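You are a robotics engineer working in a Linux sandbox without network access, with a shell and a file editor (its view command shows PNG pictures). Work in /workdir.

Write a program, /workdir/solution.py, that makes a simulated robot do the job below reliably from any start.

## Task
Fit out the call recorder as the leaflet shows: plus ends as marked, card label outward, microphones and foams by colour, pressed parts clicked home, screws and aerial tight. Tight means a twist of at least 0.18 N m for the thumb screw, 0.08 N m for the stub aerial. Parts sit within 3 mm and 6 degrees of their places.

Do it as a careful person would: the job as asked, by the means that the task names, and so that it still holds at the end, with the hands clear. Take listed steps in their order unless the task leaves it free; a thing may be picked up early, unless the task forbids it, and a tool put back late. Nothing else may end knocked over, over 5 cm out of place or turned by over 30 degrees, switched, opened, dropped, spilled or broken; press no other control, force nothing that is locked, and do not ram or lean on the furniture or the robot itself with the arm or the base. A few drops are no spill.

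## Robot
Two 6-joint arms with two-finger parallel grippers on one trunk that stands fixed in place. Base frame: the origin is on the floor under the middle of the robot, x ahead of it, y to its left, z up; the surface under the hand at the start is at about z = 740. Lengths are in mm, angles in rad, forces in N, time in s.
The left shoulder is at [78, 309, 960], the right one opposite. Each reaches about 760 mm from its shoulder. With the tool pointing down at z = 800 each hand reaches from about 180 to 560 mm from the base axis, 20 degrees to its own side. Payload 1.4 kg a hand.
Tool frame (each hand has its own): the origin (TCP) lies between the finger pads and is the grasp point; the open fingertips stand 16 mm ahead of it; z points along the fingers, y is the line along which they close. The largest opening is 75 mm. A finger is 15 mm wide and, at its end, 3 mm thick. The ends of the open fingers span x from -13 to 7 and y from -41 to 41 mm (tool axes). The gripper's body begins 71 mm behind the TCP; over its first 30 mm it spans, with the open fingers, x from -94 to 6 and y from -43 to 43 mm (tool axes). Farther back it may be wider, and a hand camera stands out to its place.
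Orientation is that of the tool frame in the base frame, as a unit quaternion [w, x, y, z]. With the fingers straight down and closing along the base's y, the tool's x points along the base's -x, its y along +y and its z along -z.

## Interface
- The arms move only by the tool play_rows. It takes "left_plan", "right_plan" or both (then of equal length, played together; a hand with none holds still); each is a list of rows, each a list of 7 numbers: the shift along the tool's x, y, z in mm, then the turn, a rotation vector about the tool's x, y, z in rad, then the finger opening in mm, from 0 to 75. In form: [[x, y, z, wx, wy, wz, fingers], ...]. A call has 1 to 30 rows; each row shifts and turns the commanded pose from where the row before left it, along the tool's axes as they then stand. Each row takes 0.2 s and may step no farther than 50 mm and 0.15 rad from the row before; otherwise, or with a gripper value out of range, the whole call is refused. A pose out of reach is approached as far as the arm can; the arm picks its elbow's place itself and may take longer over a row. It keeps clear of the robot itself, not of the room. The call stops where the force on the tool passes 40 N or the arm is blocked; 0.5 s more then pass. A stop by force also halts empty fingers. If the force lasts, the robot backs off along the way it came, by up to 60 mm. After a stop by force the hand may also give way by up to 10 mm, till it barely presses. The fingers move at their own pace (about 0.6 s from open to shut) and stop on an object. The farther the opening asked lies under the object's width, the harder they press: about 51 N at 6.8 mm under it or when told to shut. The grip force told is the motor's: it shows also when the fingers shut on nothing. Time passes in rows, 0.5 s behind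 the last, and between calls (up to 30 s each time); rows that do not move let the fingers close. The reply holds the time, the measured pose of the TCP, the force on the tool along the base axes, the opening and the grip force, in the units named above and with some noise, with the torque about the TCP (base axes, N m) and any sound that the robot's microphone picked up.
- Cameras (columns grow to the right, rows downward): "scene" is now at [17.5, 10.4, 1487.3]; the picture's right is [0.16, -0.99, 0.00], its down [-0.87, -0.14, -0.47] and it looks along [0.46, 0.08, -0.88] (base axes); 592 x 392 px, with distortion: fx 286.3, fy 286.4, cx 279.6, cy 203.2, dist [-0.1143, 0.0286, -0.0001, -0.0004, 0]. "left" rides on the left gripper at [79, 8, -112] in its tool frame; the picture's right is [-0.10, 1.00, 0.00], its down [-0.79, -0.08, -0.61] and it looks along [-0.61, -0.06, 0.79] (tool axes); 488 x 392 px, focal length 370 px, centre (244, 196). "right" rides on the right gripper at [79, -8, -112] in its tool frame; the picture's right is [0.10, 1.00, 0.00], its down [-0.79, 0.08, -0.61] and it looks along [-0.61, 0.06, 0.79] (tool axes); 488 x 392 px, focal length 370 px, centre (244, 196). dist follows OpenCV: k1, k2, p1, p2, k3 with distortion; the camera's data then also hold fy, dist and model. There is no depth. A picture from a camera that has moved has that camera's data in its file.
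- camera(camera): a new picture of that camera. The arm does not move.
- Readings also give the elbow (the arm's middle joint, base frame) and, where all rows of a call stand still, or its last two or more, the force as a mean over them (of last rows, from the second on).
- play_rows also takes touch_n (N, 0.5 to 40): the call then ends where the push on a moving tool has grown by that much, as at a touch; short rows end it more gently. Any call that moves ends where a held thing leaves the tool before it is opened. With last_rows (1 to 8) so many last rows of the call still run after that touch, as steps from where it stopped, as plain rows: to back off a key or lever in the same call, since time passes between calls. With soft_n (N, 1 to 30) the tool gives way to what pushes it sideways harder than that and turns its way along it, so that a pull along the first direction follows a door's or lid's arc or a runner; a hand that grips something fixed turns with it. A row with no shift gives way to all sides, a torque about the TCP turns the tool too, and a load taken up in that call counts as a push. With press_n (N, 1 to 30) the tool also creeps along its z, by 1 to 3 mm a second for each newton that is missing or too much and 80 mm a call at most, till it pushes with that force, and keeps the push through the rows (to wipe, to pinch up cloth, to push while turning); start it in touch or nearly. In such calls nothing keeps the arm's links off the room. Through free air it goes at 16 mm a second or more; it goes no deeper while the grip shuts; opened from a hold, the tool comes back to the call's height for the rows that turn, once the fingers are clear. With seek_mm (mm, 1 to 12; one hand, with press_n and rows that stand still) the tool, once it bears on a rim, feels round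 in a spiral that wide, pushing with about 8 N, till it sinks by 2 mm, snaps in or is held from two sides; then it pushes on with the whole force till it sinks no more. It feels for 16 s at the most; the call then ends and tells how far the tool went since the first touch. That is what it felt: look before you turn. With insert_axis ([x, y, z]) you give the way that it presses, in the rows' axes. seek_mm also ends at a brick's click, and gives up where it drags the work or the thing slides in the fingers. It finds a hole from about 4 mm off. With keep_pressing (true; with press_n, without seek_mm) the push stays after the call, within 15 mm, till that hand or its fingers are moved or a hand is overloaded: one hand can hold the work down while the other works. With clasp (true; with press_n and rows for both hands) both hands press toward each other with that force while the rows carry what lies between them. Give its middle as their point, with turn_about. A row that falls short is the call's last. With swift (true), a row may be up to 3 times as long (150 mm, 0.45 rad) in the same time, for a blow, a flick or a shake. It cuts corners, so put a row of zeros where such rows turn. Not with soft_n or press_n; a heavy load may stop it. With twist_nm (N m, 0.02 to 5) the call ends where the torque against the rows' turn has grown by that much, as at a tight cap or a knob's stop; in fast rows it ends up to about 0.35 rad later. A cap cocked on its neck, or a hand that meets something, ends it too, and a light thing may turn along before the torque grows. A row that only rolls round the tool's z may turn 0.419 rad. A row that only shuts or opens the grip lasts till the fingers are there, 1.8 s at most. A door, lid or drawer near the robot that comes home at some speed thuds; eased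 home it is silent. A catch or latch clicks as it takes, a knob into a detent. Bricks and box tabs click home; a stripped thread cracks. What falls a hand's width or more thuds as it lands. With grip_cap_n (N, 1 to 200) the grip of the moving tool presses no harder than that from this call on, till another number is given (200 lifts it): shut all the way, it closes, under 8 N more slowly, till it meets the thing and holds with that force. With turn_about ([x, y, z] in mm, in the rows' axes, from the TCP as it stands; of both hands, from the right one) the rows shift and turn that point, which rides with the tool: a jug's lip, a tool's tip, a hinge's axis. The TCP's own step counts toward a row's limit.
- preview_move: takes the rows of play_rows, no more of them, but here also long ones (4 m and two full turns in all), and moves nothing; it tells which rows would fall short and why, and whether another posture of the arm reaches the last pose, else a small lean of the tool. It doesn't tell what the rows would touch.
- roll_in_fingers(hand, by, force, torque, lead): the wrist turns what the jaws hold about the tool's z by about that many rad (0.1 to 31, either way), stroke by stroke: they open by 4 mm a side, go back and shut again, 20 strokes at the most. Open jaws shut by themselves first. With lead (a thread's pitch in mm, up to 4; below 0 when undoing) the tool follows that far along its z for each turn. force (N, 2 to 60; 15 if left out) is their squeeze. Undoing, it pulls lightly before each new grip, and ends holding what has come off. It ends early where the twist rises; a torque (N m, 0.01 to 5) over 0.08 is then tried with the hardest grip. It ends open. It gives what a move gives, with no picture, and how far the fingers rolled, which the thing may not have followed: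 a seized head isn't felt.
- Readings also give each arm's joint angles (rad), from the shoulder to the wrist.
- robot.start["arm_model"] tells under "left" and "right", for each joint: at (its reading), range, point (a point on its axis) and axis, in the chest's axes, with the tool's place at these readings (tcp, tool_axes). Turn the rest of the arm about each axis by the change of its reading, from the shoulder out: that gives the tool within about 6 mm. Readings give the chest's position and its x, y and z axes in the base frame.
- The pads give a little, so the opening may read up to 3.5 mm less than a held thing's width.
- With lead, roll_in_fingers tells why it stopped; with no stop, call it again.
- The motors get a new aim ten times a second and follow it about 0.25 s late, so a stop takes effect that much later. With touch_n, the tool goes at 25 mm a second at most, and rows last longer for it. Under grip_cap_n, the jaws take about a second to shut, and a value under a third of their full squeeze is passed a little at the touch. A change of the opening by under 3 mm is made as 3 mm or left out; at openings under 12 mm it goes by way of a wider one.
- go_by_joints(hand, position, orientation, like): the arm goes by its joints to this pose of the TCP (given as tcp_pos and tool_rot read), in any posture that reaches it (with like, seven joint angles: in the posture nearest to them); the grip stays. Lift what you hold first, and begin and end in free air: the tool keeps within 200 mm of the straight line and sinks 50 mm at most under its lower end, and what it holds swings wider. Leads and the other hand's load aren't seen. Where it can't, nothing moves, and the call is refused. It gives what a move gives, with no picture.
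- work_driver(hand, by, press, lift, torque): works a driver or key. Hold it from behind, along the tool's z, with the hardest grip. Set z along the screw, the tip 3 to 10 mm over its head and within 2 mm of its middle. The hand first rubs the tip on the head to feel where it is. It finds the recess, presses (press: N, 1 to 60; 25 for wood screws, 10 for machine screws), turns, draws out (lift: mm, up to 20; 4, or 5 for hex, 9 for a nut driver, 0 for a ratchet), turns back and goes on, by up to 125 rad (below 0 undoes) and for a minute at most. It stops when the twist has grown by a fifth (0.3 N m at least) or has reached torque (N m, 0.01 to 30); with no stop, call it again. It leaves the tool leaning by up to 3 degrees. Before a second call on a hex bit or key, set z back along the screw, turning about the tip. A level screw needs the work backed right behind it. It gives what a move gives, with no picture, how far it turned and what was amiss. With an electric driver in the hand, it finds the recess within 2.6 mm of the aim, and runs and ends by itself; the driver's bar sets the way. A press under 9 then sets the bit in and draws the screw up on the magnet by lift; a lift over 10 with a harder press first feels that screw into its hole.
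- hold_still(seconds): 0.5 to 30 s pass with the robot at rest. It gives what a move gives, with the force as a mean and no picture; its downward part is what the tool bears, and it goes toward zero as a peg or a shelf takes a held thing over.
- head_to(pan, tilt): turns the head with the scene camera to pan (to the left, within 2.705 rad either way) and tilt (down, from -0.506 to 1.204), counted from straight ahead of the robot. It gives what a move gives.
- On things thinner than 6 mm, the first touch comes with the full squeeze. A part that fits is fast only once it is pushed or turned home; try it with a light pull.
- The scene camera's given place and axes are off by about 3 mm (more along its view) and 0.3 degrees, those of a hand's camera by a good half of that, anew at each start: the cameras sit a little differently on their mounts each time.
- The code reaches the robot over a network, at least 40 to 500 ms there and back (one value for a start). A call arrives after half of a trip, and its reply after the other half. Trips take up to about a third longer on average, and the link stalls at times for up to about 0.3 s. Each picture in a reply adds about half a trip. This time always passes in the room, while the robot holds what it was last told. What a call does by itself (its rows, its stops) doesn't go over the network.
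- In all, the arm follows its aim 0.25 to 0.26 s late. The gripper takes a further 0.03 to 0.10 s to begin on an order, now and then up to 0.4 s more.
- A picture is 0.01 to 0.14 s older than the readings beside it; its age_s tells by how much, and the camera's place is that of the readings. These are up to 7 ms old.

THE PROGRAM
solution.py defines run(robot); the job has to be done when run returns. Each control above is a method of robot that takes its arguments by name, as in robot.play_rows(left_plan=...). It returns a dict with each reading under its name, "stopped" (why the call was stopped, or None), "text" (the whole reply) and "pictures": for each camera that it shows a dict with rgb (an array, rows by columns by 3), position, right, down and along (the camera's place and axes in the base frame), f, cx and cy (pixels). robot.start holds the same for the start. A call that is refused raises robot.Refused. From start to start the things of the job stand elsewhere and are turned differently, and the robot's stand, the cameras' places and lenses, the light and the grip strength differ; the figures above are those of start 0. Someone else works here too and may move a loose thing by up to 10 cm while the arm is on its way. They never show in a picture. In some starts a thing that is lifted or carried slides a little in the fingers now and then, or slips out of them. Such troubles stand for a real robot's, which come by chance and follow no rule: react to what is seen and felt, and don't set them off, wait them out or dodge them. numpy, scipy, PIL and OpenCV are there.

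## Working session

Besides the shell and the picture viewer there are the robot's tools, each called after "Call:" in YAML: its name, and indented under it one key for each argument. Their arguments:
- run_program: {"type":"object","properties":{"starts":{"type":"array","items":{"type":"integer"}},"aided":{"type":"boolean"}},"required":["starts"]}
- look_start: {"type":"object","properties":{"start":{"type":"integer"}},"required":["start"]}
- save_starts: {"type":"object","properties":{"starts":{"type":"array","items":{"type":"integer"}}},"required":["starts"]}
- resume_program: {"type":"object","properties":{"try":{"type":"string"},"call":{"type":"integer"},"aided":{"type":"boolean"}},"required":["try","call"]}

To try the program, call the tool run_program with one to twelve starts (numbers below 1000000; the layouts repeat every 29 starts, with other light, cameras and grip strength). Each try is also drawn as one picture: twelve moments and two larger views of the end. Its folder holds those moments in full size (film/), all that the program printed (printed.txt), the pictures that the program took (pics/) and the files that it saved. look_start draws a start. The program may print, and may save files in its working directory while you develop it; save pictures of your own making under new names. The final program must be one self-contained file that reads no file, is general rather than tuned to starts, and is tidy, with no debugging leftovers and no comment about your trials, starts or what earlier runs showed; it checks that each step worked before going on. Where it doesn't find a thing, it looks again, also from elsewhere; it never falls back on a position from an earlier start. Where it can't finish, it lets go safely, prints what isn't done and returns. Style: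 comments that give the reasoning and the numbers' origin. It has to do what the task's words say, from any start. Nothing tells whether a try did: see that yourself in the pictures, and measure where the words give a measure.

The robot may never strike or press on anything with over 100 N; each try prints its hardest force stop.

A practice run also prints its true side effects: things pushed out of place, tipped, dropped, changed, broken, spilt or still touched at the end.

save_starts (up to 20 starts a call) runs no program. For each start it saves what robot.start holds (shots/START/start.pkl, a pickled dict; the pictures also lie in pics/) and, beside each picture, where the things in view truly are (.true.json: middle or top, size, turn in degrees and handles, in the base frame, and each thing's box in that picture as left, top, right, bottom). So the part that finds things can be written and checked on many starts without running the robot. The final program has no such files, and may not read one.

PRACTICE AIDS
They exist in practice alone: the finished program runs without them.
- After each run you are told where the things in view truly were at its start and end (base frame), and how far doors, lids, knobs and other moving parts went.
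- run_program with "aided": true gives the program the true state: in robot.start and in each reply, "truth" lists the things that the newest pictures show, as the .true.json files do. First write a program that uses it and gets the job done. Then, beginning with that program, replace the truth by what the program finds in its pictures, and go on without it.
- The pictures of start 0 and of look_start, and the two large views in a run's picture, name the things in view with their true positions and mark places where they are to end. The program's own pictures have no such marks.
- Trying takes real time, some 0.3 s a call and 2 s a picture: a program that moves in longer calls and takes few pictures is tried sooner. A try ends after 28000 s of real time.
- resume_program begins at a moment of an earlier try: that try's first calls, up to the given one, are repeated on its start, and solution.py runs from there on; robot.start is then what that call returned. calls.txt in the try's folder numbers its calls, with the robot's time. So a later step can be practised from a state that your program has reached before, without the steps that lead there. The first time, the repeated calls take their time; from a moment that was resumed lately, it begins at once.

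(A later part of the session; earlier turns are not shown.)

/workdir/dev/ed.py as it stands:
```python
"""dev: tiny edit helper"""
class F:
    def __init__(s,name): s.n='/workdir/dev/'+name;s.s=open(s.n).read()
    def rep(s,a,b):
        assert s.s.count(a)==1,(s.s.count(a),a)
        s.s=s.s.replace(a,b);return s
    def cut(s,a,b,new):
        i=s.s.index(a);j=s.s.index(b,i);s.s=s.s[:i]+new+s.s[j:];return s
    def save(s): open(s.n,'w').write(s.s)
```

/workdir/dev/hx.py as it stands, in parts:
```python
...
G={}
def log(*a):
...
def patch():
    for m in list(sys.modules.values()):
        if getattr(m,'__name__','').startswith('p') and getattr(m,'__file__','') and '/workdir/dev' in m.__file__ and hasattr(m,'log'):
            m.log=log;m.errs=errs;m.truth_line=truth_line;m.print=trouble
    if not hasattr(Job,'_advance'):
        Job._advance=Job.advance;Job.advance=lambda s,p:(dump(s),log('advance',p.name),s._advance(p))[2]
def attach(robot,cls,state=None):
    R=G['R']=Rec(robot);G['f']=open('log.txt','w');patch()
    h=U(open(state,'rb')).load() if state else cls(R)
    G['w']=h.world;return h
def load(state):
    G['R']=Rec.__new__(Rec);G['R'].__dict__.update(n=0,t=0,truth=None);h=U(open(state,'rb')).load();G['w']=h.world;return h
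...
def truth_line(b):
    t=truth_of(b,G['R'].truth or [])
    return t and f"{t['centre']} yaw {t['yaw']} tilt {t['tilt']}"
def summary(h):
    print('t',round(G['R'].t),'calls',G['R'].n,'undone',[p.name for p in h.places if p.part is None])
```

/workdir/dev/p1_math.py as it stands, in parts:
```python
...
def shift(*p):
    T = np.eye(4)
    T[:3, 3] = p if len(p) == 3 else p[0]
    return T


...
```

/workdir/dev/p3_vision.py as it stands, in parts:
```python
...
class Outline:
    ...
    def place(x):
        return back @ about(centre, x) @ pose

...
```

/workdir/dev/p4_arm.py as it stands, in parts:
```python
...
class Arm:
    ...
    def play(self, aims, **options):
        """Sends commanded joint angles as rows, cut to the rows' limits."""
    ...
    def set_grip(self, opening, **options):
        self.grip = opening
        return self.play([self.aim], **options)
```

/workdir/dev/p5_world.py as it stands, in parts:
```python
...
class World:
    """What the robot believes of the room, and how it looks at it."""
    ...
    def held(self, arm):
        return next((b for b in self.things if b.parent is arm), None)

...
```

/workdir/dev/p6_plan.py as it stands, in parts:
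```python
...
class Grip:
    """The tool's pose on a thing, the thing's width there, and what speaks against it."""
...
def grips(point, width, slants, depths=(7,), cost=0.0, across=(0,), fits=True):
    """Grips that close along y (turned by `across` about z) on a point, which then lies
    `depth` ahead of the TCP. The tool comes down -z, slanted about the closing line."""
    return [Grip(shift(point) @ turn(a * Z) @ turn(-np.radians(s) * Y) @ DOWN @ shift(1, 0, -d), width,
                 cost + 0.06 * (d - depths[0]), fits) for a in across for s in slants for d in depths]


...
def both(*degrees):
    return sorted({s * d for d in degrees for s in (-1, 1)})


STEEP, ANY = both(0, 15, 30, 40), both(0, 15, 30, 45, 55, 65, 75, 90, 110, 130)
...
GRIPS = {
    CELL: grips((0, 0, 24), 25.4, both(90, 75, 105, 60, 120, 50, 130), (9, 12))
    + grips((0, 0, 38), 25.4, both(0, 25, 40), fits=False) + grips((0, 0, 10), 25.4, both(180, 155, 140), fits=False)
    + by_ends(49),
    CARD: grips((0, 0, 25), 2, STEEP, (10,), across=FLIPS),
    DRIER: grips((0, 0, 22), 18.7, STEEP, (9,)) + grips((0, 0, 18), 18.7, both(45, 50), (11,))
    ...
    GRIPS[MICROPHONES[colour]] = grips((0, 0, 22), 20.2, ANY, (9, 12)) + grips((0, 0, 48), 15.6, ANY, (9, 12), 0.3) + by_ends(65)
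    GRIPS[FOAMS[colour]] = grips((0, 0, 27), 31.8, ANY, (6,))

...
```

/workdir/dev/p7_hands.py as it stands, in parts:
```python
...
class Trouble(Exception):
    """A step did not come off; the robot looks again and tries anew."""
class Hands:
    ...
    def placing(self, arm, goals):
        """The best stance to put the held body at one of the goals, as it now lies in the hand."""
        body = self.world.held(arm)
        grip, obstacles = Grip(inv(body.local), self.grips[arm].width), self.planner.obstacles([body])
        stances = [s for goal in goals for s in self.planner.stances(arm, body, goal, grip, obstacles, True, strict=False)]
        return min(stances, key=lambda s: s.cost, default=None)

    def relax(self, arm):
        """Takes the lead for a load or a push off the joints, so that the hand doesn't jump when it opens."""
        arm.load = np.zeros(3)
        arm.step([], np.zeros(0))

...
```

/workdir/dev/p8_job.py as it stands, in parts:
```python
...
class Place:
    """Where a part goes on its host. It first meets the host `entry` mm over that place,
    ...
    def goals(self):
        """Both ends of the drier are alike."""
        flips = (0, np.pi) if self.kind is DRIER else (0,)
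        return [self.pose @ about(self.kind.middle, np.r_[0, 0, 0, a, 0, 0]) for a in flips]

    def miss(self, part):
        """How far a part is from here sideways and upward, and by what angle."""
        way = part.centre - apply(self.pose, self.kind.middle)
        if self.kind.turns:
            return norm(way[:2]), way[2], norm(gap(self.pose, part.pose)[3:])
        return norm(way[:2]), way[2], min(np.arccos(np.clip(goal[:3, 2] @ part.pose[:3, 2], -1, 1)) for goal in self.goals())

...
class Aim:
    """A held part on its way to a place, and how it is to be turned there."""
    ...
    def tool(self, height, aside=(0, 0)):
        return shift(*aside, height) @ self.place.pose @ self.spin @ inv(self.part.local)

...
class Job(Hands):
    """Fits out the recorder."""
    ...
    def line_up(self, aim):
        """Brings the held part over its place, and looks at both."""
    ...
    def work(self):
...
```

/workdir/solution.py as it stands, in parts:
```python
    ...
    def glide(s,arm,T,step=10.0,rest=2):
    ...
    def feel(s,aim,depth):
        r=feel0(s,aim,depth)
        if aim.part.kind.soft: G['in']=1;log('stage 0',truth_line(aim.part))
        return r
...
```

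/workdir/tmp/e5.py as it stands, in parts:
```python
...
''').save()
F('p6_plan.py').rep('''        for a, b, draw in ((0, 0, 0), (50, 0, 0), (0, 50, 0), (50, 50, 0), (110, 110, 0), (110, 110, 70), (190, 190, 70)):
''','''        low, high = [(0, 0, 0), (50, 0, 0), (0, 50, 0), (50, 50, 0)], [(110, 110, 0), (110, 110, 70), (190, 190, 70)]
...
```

```bash
cd /workdir && python - <<'E'
import sys; sys.path.insert(0,'/workdir/dev')
from ed import F
F('p6_plan.py').rep('''    GRIPS[FOAMS[colour]] = grips((0, 0, 27), 31.8, ANY, (6,))''','''    GRIPS[FOAMS[colour]] = grips((0, 0, 27), 31.8, ANY, (6,)) + grips((0, 0, 15), 31.8, both(155, 140, 130), (6,), fits=False)''').save()
E
cat > dev/drv_x.py <<'E'
import sys; sys.path.insert(0,'/workdir/dev')
from hx import *
BASE=list(GRIPS[FOAMS['red']])
VAR=[(33,0),(33,1),(27,1),(30,2)]
if not hasattr(Job,'_x'):
    Job._x=1
    seat0,fit0,adv0,holds0,fetch0=Job.seat,Job.fit,Job.advance,Place.holds,Job.fetch
    def seat(s,arm,place):
        part=s.world.held(arm);early=VAR[G['k']%4][1]
        if not(part.kind.soft and early): return seat0(s,arm,place)
        stance=s.placing(arm,place.goals());place.misses+=1
        if stance is None: place.misses+=3;raise Trouble('bad')
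        aim=Aim(stance,part,place);s.line_up(aim);aside=s.feel(aim,4.5)
        log('stage 0',truth_line(part),aim.over)
        if early==1: s.relax(arm);arm.set_grip(35);arm.play([arm.aim]*2)
        else: s.relax(arm);arm.set_grip(33.5);s.glide(arm,aim.tool(place.loose+2,aside),3)
        part.local=inv(arm.pose)@shift(0,0,place.loose)@place.pose
        return stance
    def fit(s,arm,place):
        part=s.world.held(arm)
        try: fit0(s,arm,place)
        finally:
            if part.kind.soft: log('RESULT',VAR[G['k']%4],part.sure,np.array(place.miss(part)),truth_line(part));G['k']+=1
    def fetch(s,parts,place):
        GRIPS[FOAMS['red']]=grips((0,0,VAR[G['k']%4][0]),31.8,(0,-15,15),(6,))+[Grip(g.pose,g.width,2,g.fits) for g in BASE]
        return fetch0(s,parts,place)
    def advance(s,p):
        return True if p.name not in('red microphone','red foam') else adv0(s,p)
    Place.holds=lambda s,p:holds0(s,p) and not(s.kind.soft and G['k']<8)
    Job.seat,Job.fit,Job.advance,Job.fetch=seat,fit,advance,fetch
def run(robot):
    h=attach(robot,Job);G["most"]=8;G["cap"]=800;G['tr']=0;G['k']=0
    try: h.work()
    except Capped: print('capped')
    summary(h)
E
cp dev/drv_x.py solution.py && python -c "
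import solution,pickle
from solution import *
class R:
    start=pickle.load(open('shots/3/start.pkl','rb'))
w=World(R());a=w.arms[0];print(a.error,np.sqrt(np.diag(w.belief.cov))[:12]*1e3)
"
```

```text
[ 0.    0.01  0.    0.    0.    0.    0.    0.    0.    0.   -0.01  0.    0.    0.    0.    0.    0.    0.  ] [   11.16     9.12    11.      42.01    29.23    48.71 10807.72  4291.33  3267.98     4.       7.49     2.99]
```

Call:
run_program:
  starts: [80,77,76,90]
  aided: true

```text
start 80: the program ran to its end; ended at 935 s after 540 calls; force stops 0; side effects: none; picture: runs/033_start80/film.png
truly, at the start (base frame, mm): recorder case middle [434.0, -153.0, 764.0], turned 176.0 degrees; drier canister middle [711.0, -127.0, 755.0], turned -141.0 degrees; recorder lid middle [700.0, 200.0, 760.0], turned -108.0 degrees; recorder cell middle [699.0, -68.0, 753.0], turned -171.0 degrees; recorder cell middle [506.0, -22.0, 753.0], turned -144.0 degrees; recorder cell middle [255.0, 136.0, 753.0], turned 120.0 degrees; recorder cell middle [603.0, -207.0, 753.0], turned 37.0 degrees; memory card middle [415.0, 210.0, 765.0], turned -88.0 degrees; thumb screw middle [435.0, -487.0, 770.0], turned -89.0 degrees; thumb screw middle [317.0, -525.0, 749.0], turned 27.0 degrees; stub aerial middle [497.0, -532.0, 804.0], turned -89.0 degrees; red microphone middle [600.0, -342.0, 750.0], turned 126.0 degrees; yellow microphone middle [575.0, -404.0, 750.0], turned -14.0 degrees; red foam windshield middle [431.0, -367.0, 790.0], turned -89.0 degrees; yellow foam windshield middle [431.0, -427.0, 790.0], turned -89.0 degrees; cell board middle [453.0, 133.0, 750.0], turned -88.0 degrees
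truly, at the end (base frame, mm): recorder case middle [434.0, -154.0, 764.0], turned 176.0 degrees; drier canister middle [711.0, -127.0, 755.0], turned -141.0 degrees; recorder lid middle [700.0, 200.0, 760.0], turned -108.0 degrees; recorder cell middle [699.0, -68.0, 753.0], turned -171.0 degrees; recorder cell middle [506.0, -22.0, 753.0], turned -144.0 degrees; recorder cell middle [255.0, 136.0, 753.0], turned 119.0 degrees; recorder cell middle [603.0, -207.0, 753.0], turned 37.0 degrees; memory card middle [415.0, 210.0, 765.0], turned -88.0 degrees; thumb screw middle [435.0, -487.0, 770.0], turned -89.0 degrees; thumb screw middle [317.0, -525.0, 749.0], turned 27.0 degrees; stub aerial middle [497.0, -532.0, 804.0], turned -89.0 degrees; red microphone middle [514.0, -220.0, 801.0], turned -149.0 degrees; yellow microphone middle [575.0, -404.0, 750.0], turned -14.0 degrees; red foam windshield middle [514.0, -220.0, 829.0], turned 105.0 degrees; yellow foam windshield middle [431.0, -427.0, 790.0], turned -89.0 degrees; drilled block middle [464.0, -457.0, 759.0], turned -89.0 degrees
t 935 calls 540 undone ['cell', 'cell', 'cell', 'cell', 'card', 'drier', 'lid', 'thumb screw', 'thumb screw', 'aerial', 'yellow microphone', 'yellow foam']

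start 77: the program ran to its end; ended at 932 s after 585 calls; force stops 0; side effects: none; picture: runs/033_start77/film.png
truly, at the start (base frame, mm): recorder case middle [610.0, 62.0, 764.0], turned 7.0 degrees; drier canister middle [262.0, 142.0, 755.0], turned 74.0 degrees; recorder lid middle [630.0, 334.0, 760.0], turned -77.0 degrees; recorder cell middle [405.0, -17.0, 753.0], turned 24.0 degrees; recorder cell middle [425.0, 350.0, 762.0], turned -9.0 degrees; recorder cell middle [317.0, 332.0, 753.0], turned 7.0 degrees; recorder cell middle [382.0, 113.0, 753.0], turned 57.0 degrees; memory card middle [421.0, 380.0, 765.0], turned -90.0 degrees; thumb screw middle [513.0, -285.0, 770.0], turned -100.0 degrees; thumb screw middle [251.0, -296.0, 753.0], turned 155.0 degrees; stub aerial middle [566.0, -340.0, 804.0], turned -100.0 degrees; red microphone middle [657.0, -173.0, 750.0], turned -23.0 degrees; yellow microphone middle [622.0, -269.0, 750.0], turned -31.0 degrees; red foam windshield middle [532.0, -166.0, 790.0], turned -100.0 degrees; yellow foam windshield middle [521.0, -225.0, 790.0], turned -100.0 degrees; cell board middle [455.0, 302.0, 750.0], turned -90.0 degrees
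truly, at the end (base frame, mm): recorder case middle [304.0, -46.0, 764.0], turned -90.0 degrees; drier canister middle [262.0, 142.0, 755.0], turned 74.0 degrees; recorder lid middle [630.0, 334.0, 760.0], turned -77.0 degrees; recorder cell middle [317.0, 126.0, 753.0], turned -90.0 degrees; recorder cell middle [425.0, 350.0, 762.0], turned -9.0 degrees; recorder cell middle [317.0, 332.0, 753.0], turned 7.0 degrees; recorder cell middle [382.0, 113.0, 753.0], turned 57.0 degrees; memory card middle [421.0, 380.0, 765.0], turned -90.0 degrees; thumb screw middle [513.0, -285.0, 770.0], turned -100.0 degrees; thumb screw middle [251.0, -296.0, 753.0], turned 155.0 degrees; stub aerial middle [566.0, -340.0, 804.0], turned -100.0 degrees; red microphone middle [364.0, 39.0, 801.0], turned 76.0 degrees; yellow microphone middle [622.0, -269.0, 750.0], turned -32.0 degrees; red foam windshield middle [364.0, 39.0, 829.0], turned 92.0 degrees; yellow foam windshield middle [439.0, -1.0, 760.0], turned -77.0 degrees
t 932 calls 585 undone ['cell', 'cell', 'cell', 'cell', 'card', 'drier', 'lid', 'thumb screw', 'thumb screw', 'aerial', 'yellow microphone', 'yellow foam']

start 76: the program ran to its end; ended at 1062 s after 656 calls; force stops 0; side effects: none; picture: runs/033_start76/film.png
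truly, at the start (base frame, mm): recorder case middle [566.0, 107.0, 764.0], turned -94.0 degrees; drier canister middle [471.0, 533.0, 755.0], turned 48.0 degrees; recorder lid middle [765.0, 471.0, 760.0], turned 22.0 degrees; recorder cell middle [368.0, 379.0, 753.0], turned 80.0 degrees; recorder cell middle [442.0, 293.0, 758.0], turned -178.0 degrees; recorder cell middle [713.0, 150.0, 753.0], turned 90.0 degrees; recorder cell middle [393.0, 89.0, 753.0], turned -18.0 degrees; thumb screw middle [377.0, -162.0, 752.0], turned -148.0 degrees; thumb screw middle [393.0, -341.0, 752.0], turned -129.0 degrees; red microphone middle [543.0, -41.0, 750.0], turned -61.0 degrees; yellow microphone middle [585.0, -146.0, 750.0], turned -29.0 degrees; red foam windshield middle [477.0, -85.0, 790.0], turned -90.0 degrees; yellow foam windshield middle [477.0, -145.0, 790.0], turned -90.0 degrees; drilled block middle [510.0, -175.0, 759.0], turned -90.0 degrees; cell board middle [533.0, 365.0, 750.0], turned -93.0 degrees
truly, at the end (base frame, mm): recorder case middle [307.0, -2.0, 764.0], turned -90.0 degrees; drier canister middle [471.0, 533.0, 755.0], turned 48.0 degrees; recorder lid middle [765.0, 471.0, 760.0], turned 22.0 degrees; recorder cell middle [368.0, 379.0, 753.0], turned 80.0 degrees; recorder cell middle [442.0, 293.0, 758.0], turned -178.0 degrees; recorder cell middle [713.0, 150.0, 753.0], turned 90.0 degrees; recorder cell middle [315.0, 201.0, 753.0], turned 45.0 degrees; memory card middle [503.0, 445.0, 765.0], turned -93.0 degrees; thumb screw middle [377.0, -162.0, 752.0], turned -148.0 degrees; thumb screw middle [393.0, -341.0, 752.0], turned -129.0 degrees; stub aerial middle [542.0, -250.0, 804.0], turned -90.0 degrees; red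 microphone middle [367.0, 83.0, 801.0], turned -10.0 degrees; yellow microphone middle [585.0, -146.0, 750.0], turned -29.0 degrees; red foam windshield middle [367.0, 83.0, 829.0], turned -52.0 degrees; yellow foam windshield middle [477.0, -145.0, 790.0], turned -90.0 degrees
t 1062 calls 656 undone ['cell', 'cell', 'cell', 'cell', 'card', 'drier', 'lid', 'thumb screw', 'thumb screw', 'aerial', 'yellow microphone', 'yellow foam']

start 90: the program ran to its end; ended at 1010 s after 644 calls; force stops 0; side effects: none; picture: runs/033_start90/film.png
truly, at the start (base frame, mm): recorder case middle [616.0, -14.0, 764.0], turned -2.0 degrees; drier canister middle [335.0, 231.0, 755.0], turned -17.0 degrees; recorder lid middle [687.0, 356.0, 760.0], turned -86.0 degrees; recorder cell middle [669.0, 116.0, 753.0], turned 109.0 degrees; recorder cell middle [346.0, 338.0, 753.0], turned 67.0 degrees; recorder cell middle [381.0, 149.0, 753.0], turned -126.0 degrees; recorder cell middle [371.0, 20.0, 753.0], turned -25.0 degrees; memory card middle [485.0, 299.0, 765.0], turned -88.0 degrees; thumb screw middle [397.0, -175.0, 752.0], turned -153.0 degrees; thumb screw middle [379.0, -263.0, 752.0], turned -145.0 degrees; red microphone middle [623.0, -151.0, 750.0], turned 44.0 degrees; yellow microphone middle [539.0, -218.0, 790.0], turned -85.0 degrees; red foam windshield middle [471.0, -164.0, 790.0], turned -85.0 degrees; yellow foam windshield middle [476.0, -223.0, 790.0], turned -85.0 degrees; drilled block middle [511.0, -251.0, 759.0], turned -85.0 degrees; cell board middle [523.0, 222.0, 750.0], turned -88.0 degrees
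truly, at the end (base frame, mm): recorder case middle [301.0, -44.0, 764.0], turned -88.0 degrees; drier canister middle [373.0, 270.0, 755.0], turned -13.0 degrees; recorder lid middle [687.0, 356.0, 760.0], turned -86.0 degrees; recorder cell middle [381.0, 149.0, 753.0], turned -126.0 degrees; recorder cell middle [277.0, 125.0, 753.0], turned -90.0 degrees; thumb screw middle [438.0, 1.0, 752.0], turned -45.0 degrees; thumb screw middle [379.0, -263.0, 752.0], turned -145.0 degrees; stub aerial middle [550.0, -323.0, 804.0], turned -85.0 degrees; red microphone middle [358.0, 43.0, 801.0], turned 164.0 degrees; yellow microphone middle [539.0, -218.0, 790.0], turned -85.0 degrees; red foam windshield middle [358.0, 43.0, 828.0], turned -61.0 degrees; yellow foam windshield middle [476.0, -223.0, 790.0], turned -85.0 degrees; cell board middle [523.0, 222.0, 750.0], turned -88.0 degrees; drilled block middle [511.0, -251.0, 759.0], turned -85.0 degrees
capped
t 1010 calls 644 undone ['cell', 'cell', 'cell', 'cell', 'card', 'drier', 'lid', 'thumb screw', 'thumb screw', 'aerial', 'yellow microphone', 'red foam', 'yellow foam']
```

```bash
cd /workdir && for r in 80 77 76 90; do echo == $r; grep -E '!!|stage|RESULT|realigned|check red foam True' runs/033_start$r/log.txt | sed 's/yaw [-0-9.]* //; s/  */ /g; s/\.0,//g' | cut -c1-130; done
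```

```text
== 80
[73 168] !! Trying again: a row fell short
[79 178] !! Trying again: a row fell short
[96 202] !! Trying again: a row fell short
[102 212] !! Trying again: stopped in row 3 (right hand): the arm was blocked (arm near the robot's body); the commanded pose is n
[187 351] !! Trying again: there is no room for the hand
[227 416] RESULT (33, 0) True [0.53 0.95 0.01] [514 -219 830.0] tilt 0
[262 472] stage 0 [516 -220 850.0] tilt 5 [-0.57 -0.99 17.93]
[271 485] RESULT (33, 1) True [0.75 1.51 0.01] [514 -219 830.0] tilt 0
[305 546] stage 0 [514 -218 844.0] tilt 4 [ 0.25 -0.22 13.61]
[314 559] RESULT (27, 1) True [0.46 1.51 0.01] [514 -219 830.0] tilt 0
[346 617] stage 0 [514 -220 844.0] tilt 2 [ 0.11 -0.69 15.16]
[355 630] RESULT (30, 2) True [0.2 1.54 0.01] [514 -219 830.0] tilt 0
[398 705] RESULT (33, 0) True [ 1.62 -1.42 0.02] [514 -220 830.0] tilt 0
[429 756] stage 0 [515 -219 849.0] tilt 2 [ 1.28 0.99 18.6 ]
[438 768] RESULT (33, 1) True [1.02 1.35 0.01] [514 -220 830.0] tilt 0
[471 821] stage 0 [514 -220 850.0] tilt 2 [-0.73 -0.9 18.89]
[480 833] RESULT (27, 1) True [0.44 1.29 0.01] [514 -219 830.0] tilt 0
[514 888] stage 0 [514 -218 842.0] tilt 6 [ 0.07 0.86 12.81]
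[523 901] RESULT (30, 2) True [0.97 1.46 0.01] [514 -220 830.0] tilt 0
[536 921] check red foam True True 1 True [ 0.5 -0.69 0. ] [514 -220 829.0] tilt 0 [434 -154 764.0] yaw 176.0 tilt 0
[540 935] !! Not fitted: cell, cell, cell, cell, card, drier, lid, thumb screw, thumb screw, aerial, yellow microphone, yellow foa
== 77
[273 491] RESULT (33, 0) True [ 3.45 -6.98 0.01] [364 39 830.0] tilt 0
[310 549] stage 0 [366 40 849.0] tilt 4 [-0.97 -0.74 15.75]
[319 560] RESULT (33, 1) True [0.41 1.32 0. ] [364 39 830.0] tilt 0
[350 607] stage 0 [364 40 843.0] tilt 3 [-0.04 1.42 12.83]
[359 618] RESULT (27, 1) True [0.65 1.19 0. ] [364 39 830.0] tilt 0
[391 661] stage 0 [364 40 846.0] tilt 4 [ 0.46 1.99 14.11]
[400 674] RESULT (30, 2) True [0.69 1.23 0. ] [364 39 830.0] tilt 0
[442 735] RESULT (33, 0) True [ 1.23 -1.9 0.01] [364 39 830.0] tilt 0
[477 780] stage 0 [364 39 845.0] tilt 2 [-1.4 -0.64 12.66]
[486 791] RESULT (33, 1) True [0.23 1.09 0. ] [364 39 830.0] tilt 0
[517 839] stage 0 [364 39 844.0] tilt 1 [-0.08 0.89 13.4 ]
[526 850] RESULT (27, 1) True [0.5 1.21 0. ] [364 39 830.0] tilt 0
[561 895] stage 0 [364 39 842.0] tilt 2 [-0.26 0.64 11.79]
[570 907] RESULT (30, 2) True [0.69 1.18 0.01] [364 39 830.0] tilt 0
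[582 924] check red foam True True 1 True [ 0.21 -0.38 0.01] [364 39 829.0] tilt 0 [304 -46 764.0] yaw -90.0 tilt 0
[585 932] !! Not fitted: cell, cell, cell, cell, card, drier, lid, thumb screw, thumb screw, aerial, yellow microphone, yellow foa
== 76
[123 269] !! Trying again: there is no room for the hand
[190 397] !! Trying again: stopped in row 5 (left hand): the held thing left the tool; the commanded pose is now the measured one
[329 606] RESULT (33, 0) True [0.26 0.29 0. ] [367 81 830.0] tilt 0
[365 664] stage 0 [365 81 843.0] tilt 6 [-1.03 -0.73 13.41]
[374 676] RESULT (33, 1) True [0.56 1.31 0. ] [367 82 830.0] tilt 0
[410 724] stage 0 [367 83 845.0] tilt 5 [-1.08 -0.39 12.14]
[419 735] RESULT (27, 1) True [0.4 1.11 0. ] [366 82 830.0] tilt 0
[463 795] stage 0 [366 82 842.0] tilt 5 [-1.03 -0.56 12.22]
[472 808] RESULT (30, 2) True [1.05 1.5 0. ] [367 83 830.0] tilt 0
[511 862] RESULT (33, 0) True [ 0.05 -1.16 0. ] [367 83 830.0] tilt 0
[546 911] stage 0 [367 84 845.0] tilt 3 [-0.44 0.48 12.8 ]
[555 923] RESULT (33, 1) True [0.6 1.18 0. ] [367 82 830.0] tilt 0
[588 967] stage 0 [367 83 843.0] tilt 2 [-0.26 0.12 13.06]
[597 978] RESULT (27, 1) True [0.63 1.12 0. ] [367 83 830.0] tilt 0
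[630 1021] stage 0 [366 82 842.0] tilt 5 [-1.23 -0.85 11.81]
[639 1033] RESULT (30, 2) True [0.78 1.34 0. ] [367 83 830.0] tilt 0
[652 1052] check red foam True True 1 True [ 0.41 -0.77 0. ] [367 83 829.0] tilt 0 [307 -2 764.0] yaw -90.0 tilt 0
[656 1062] !! Not fitted: cell, cell, cell, cell, card, drier, lid, thumb screw, thumb screw, aerial, yellow microphone, yellow fo
== 90
[250 440] RESULT (33, 0) True [ 0.31 -1.15 0.01] [364 39 830.0] tilt 0
[311 520] stage 0 [364 39 844.0] tilt 2 [ 0.38 1.68 11.72]
[320 531] RESULT (33, 1) True [0.44 1.31 0. ] [364 39 830.0] tilt 0
[350 567] stage 0 [364 39 843.0] tilt 2 [ 0.52 1.26 12.22]
[359 578] RESULT (27, 1) True [0.72 1.29 0. ] [364 38 830.0] tilt 0
[386 613] !! Trying again: the red foam did not come along
[412 652] !! Trying again: the red foam did not come along
[444 698] !! Trying again: the red foam did not come along
[464 729] !! Trying again: the red foam did not come along
[508 800] !! Trying again: the red foam did not come along
[531 831] !! Trying again: the red foam did not come along
[573 903] !! Trying again: the red foam did not come along
[613 954] !! Trying again: the red foam did not come along
[644 1010] !! Trying again: the red foam did not come along
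```

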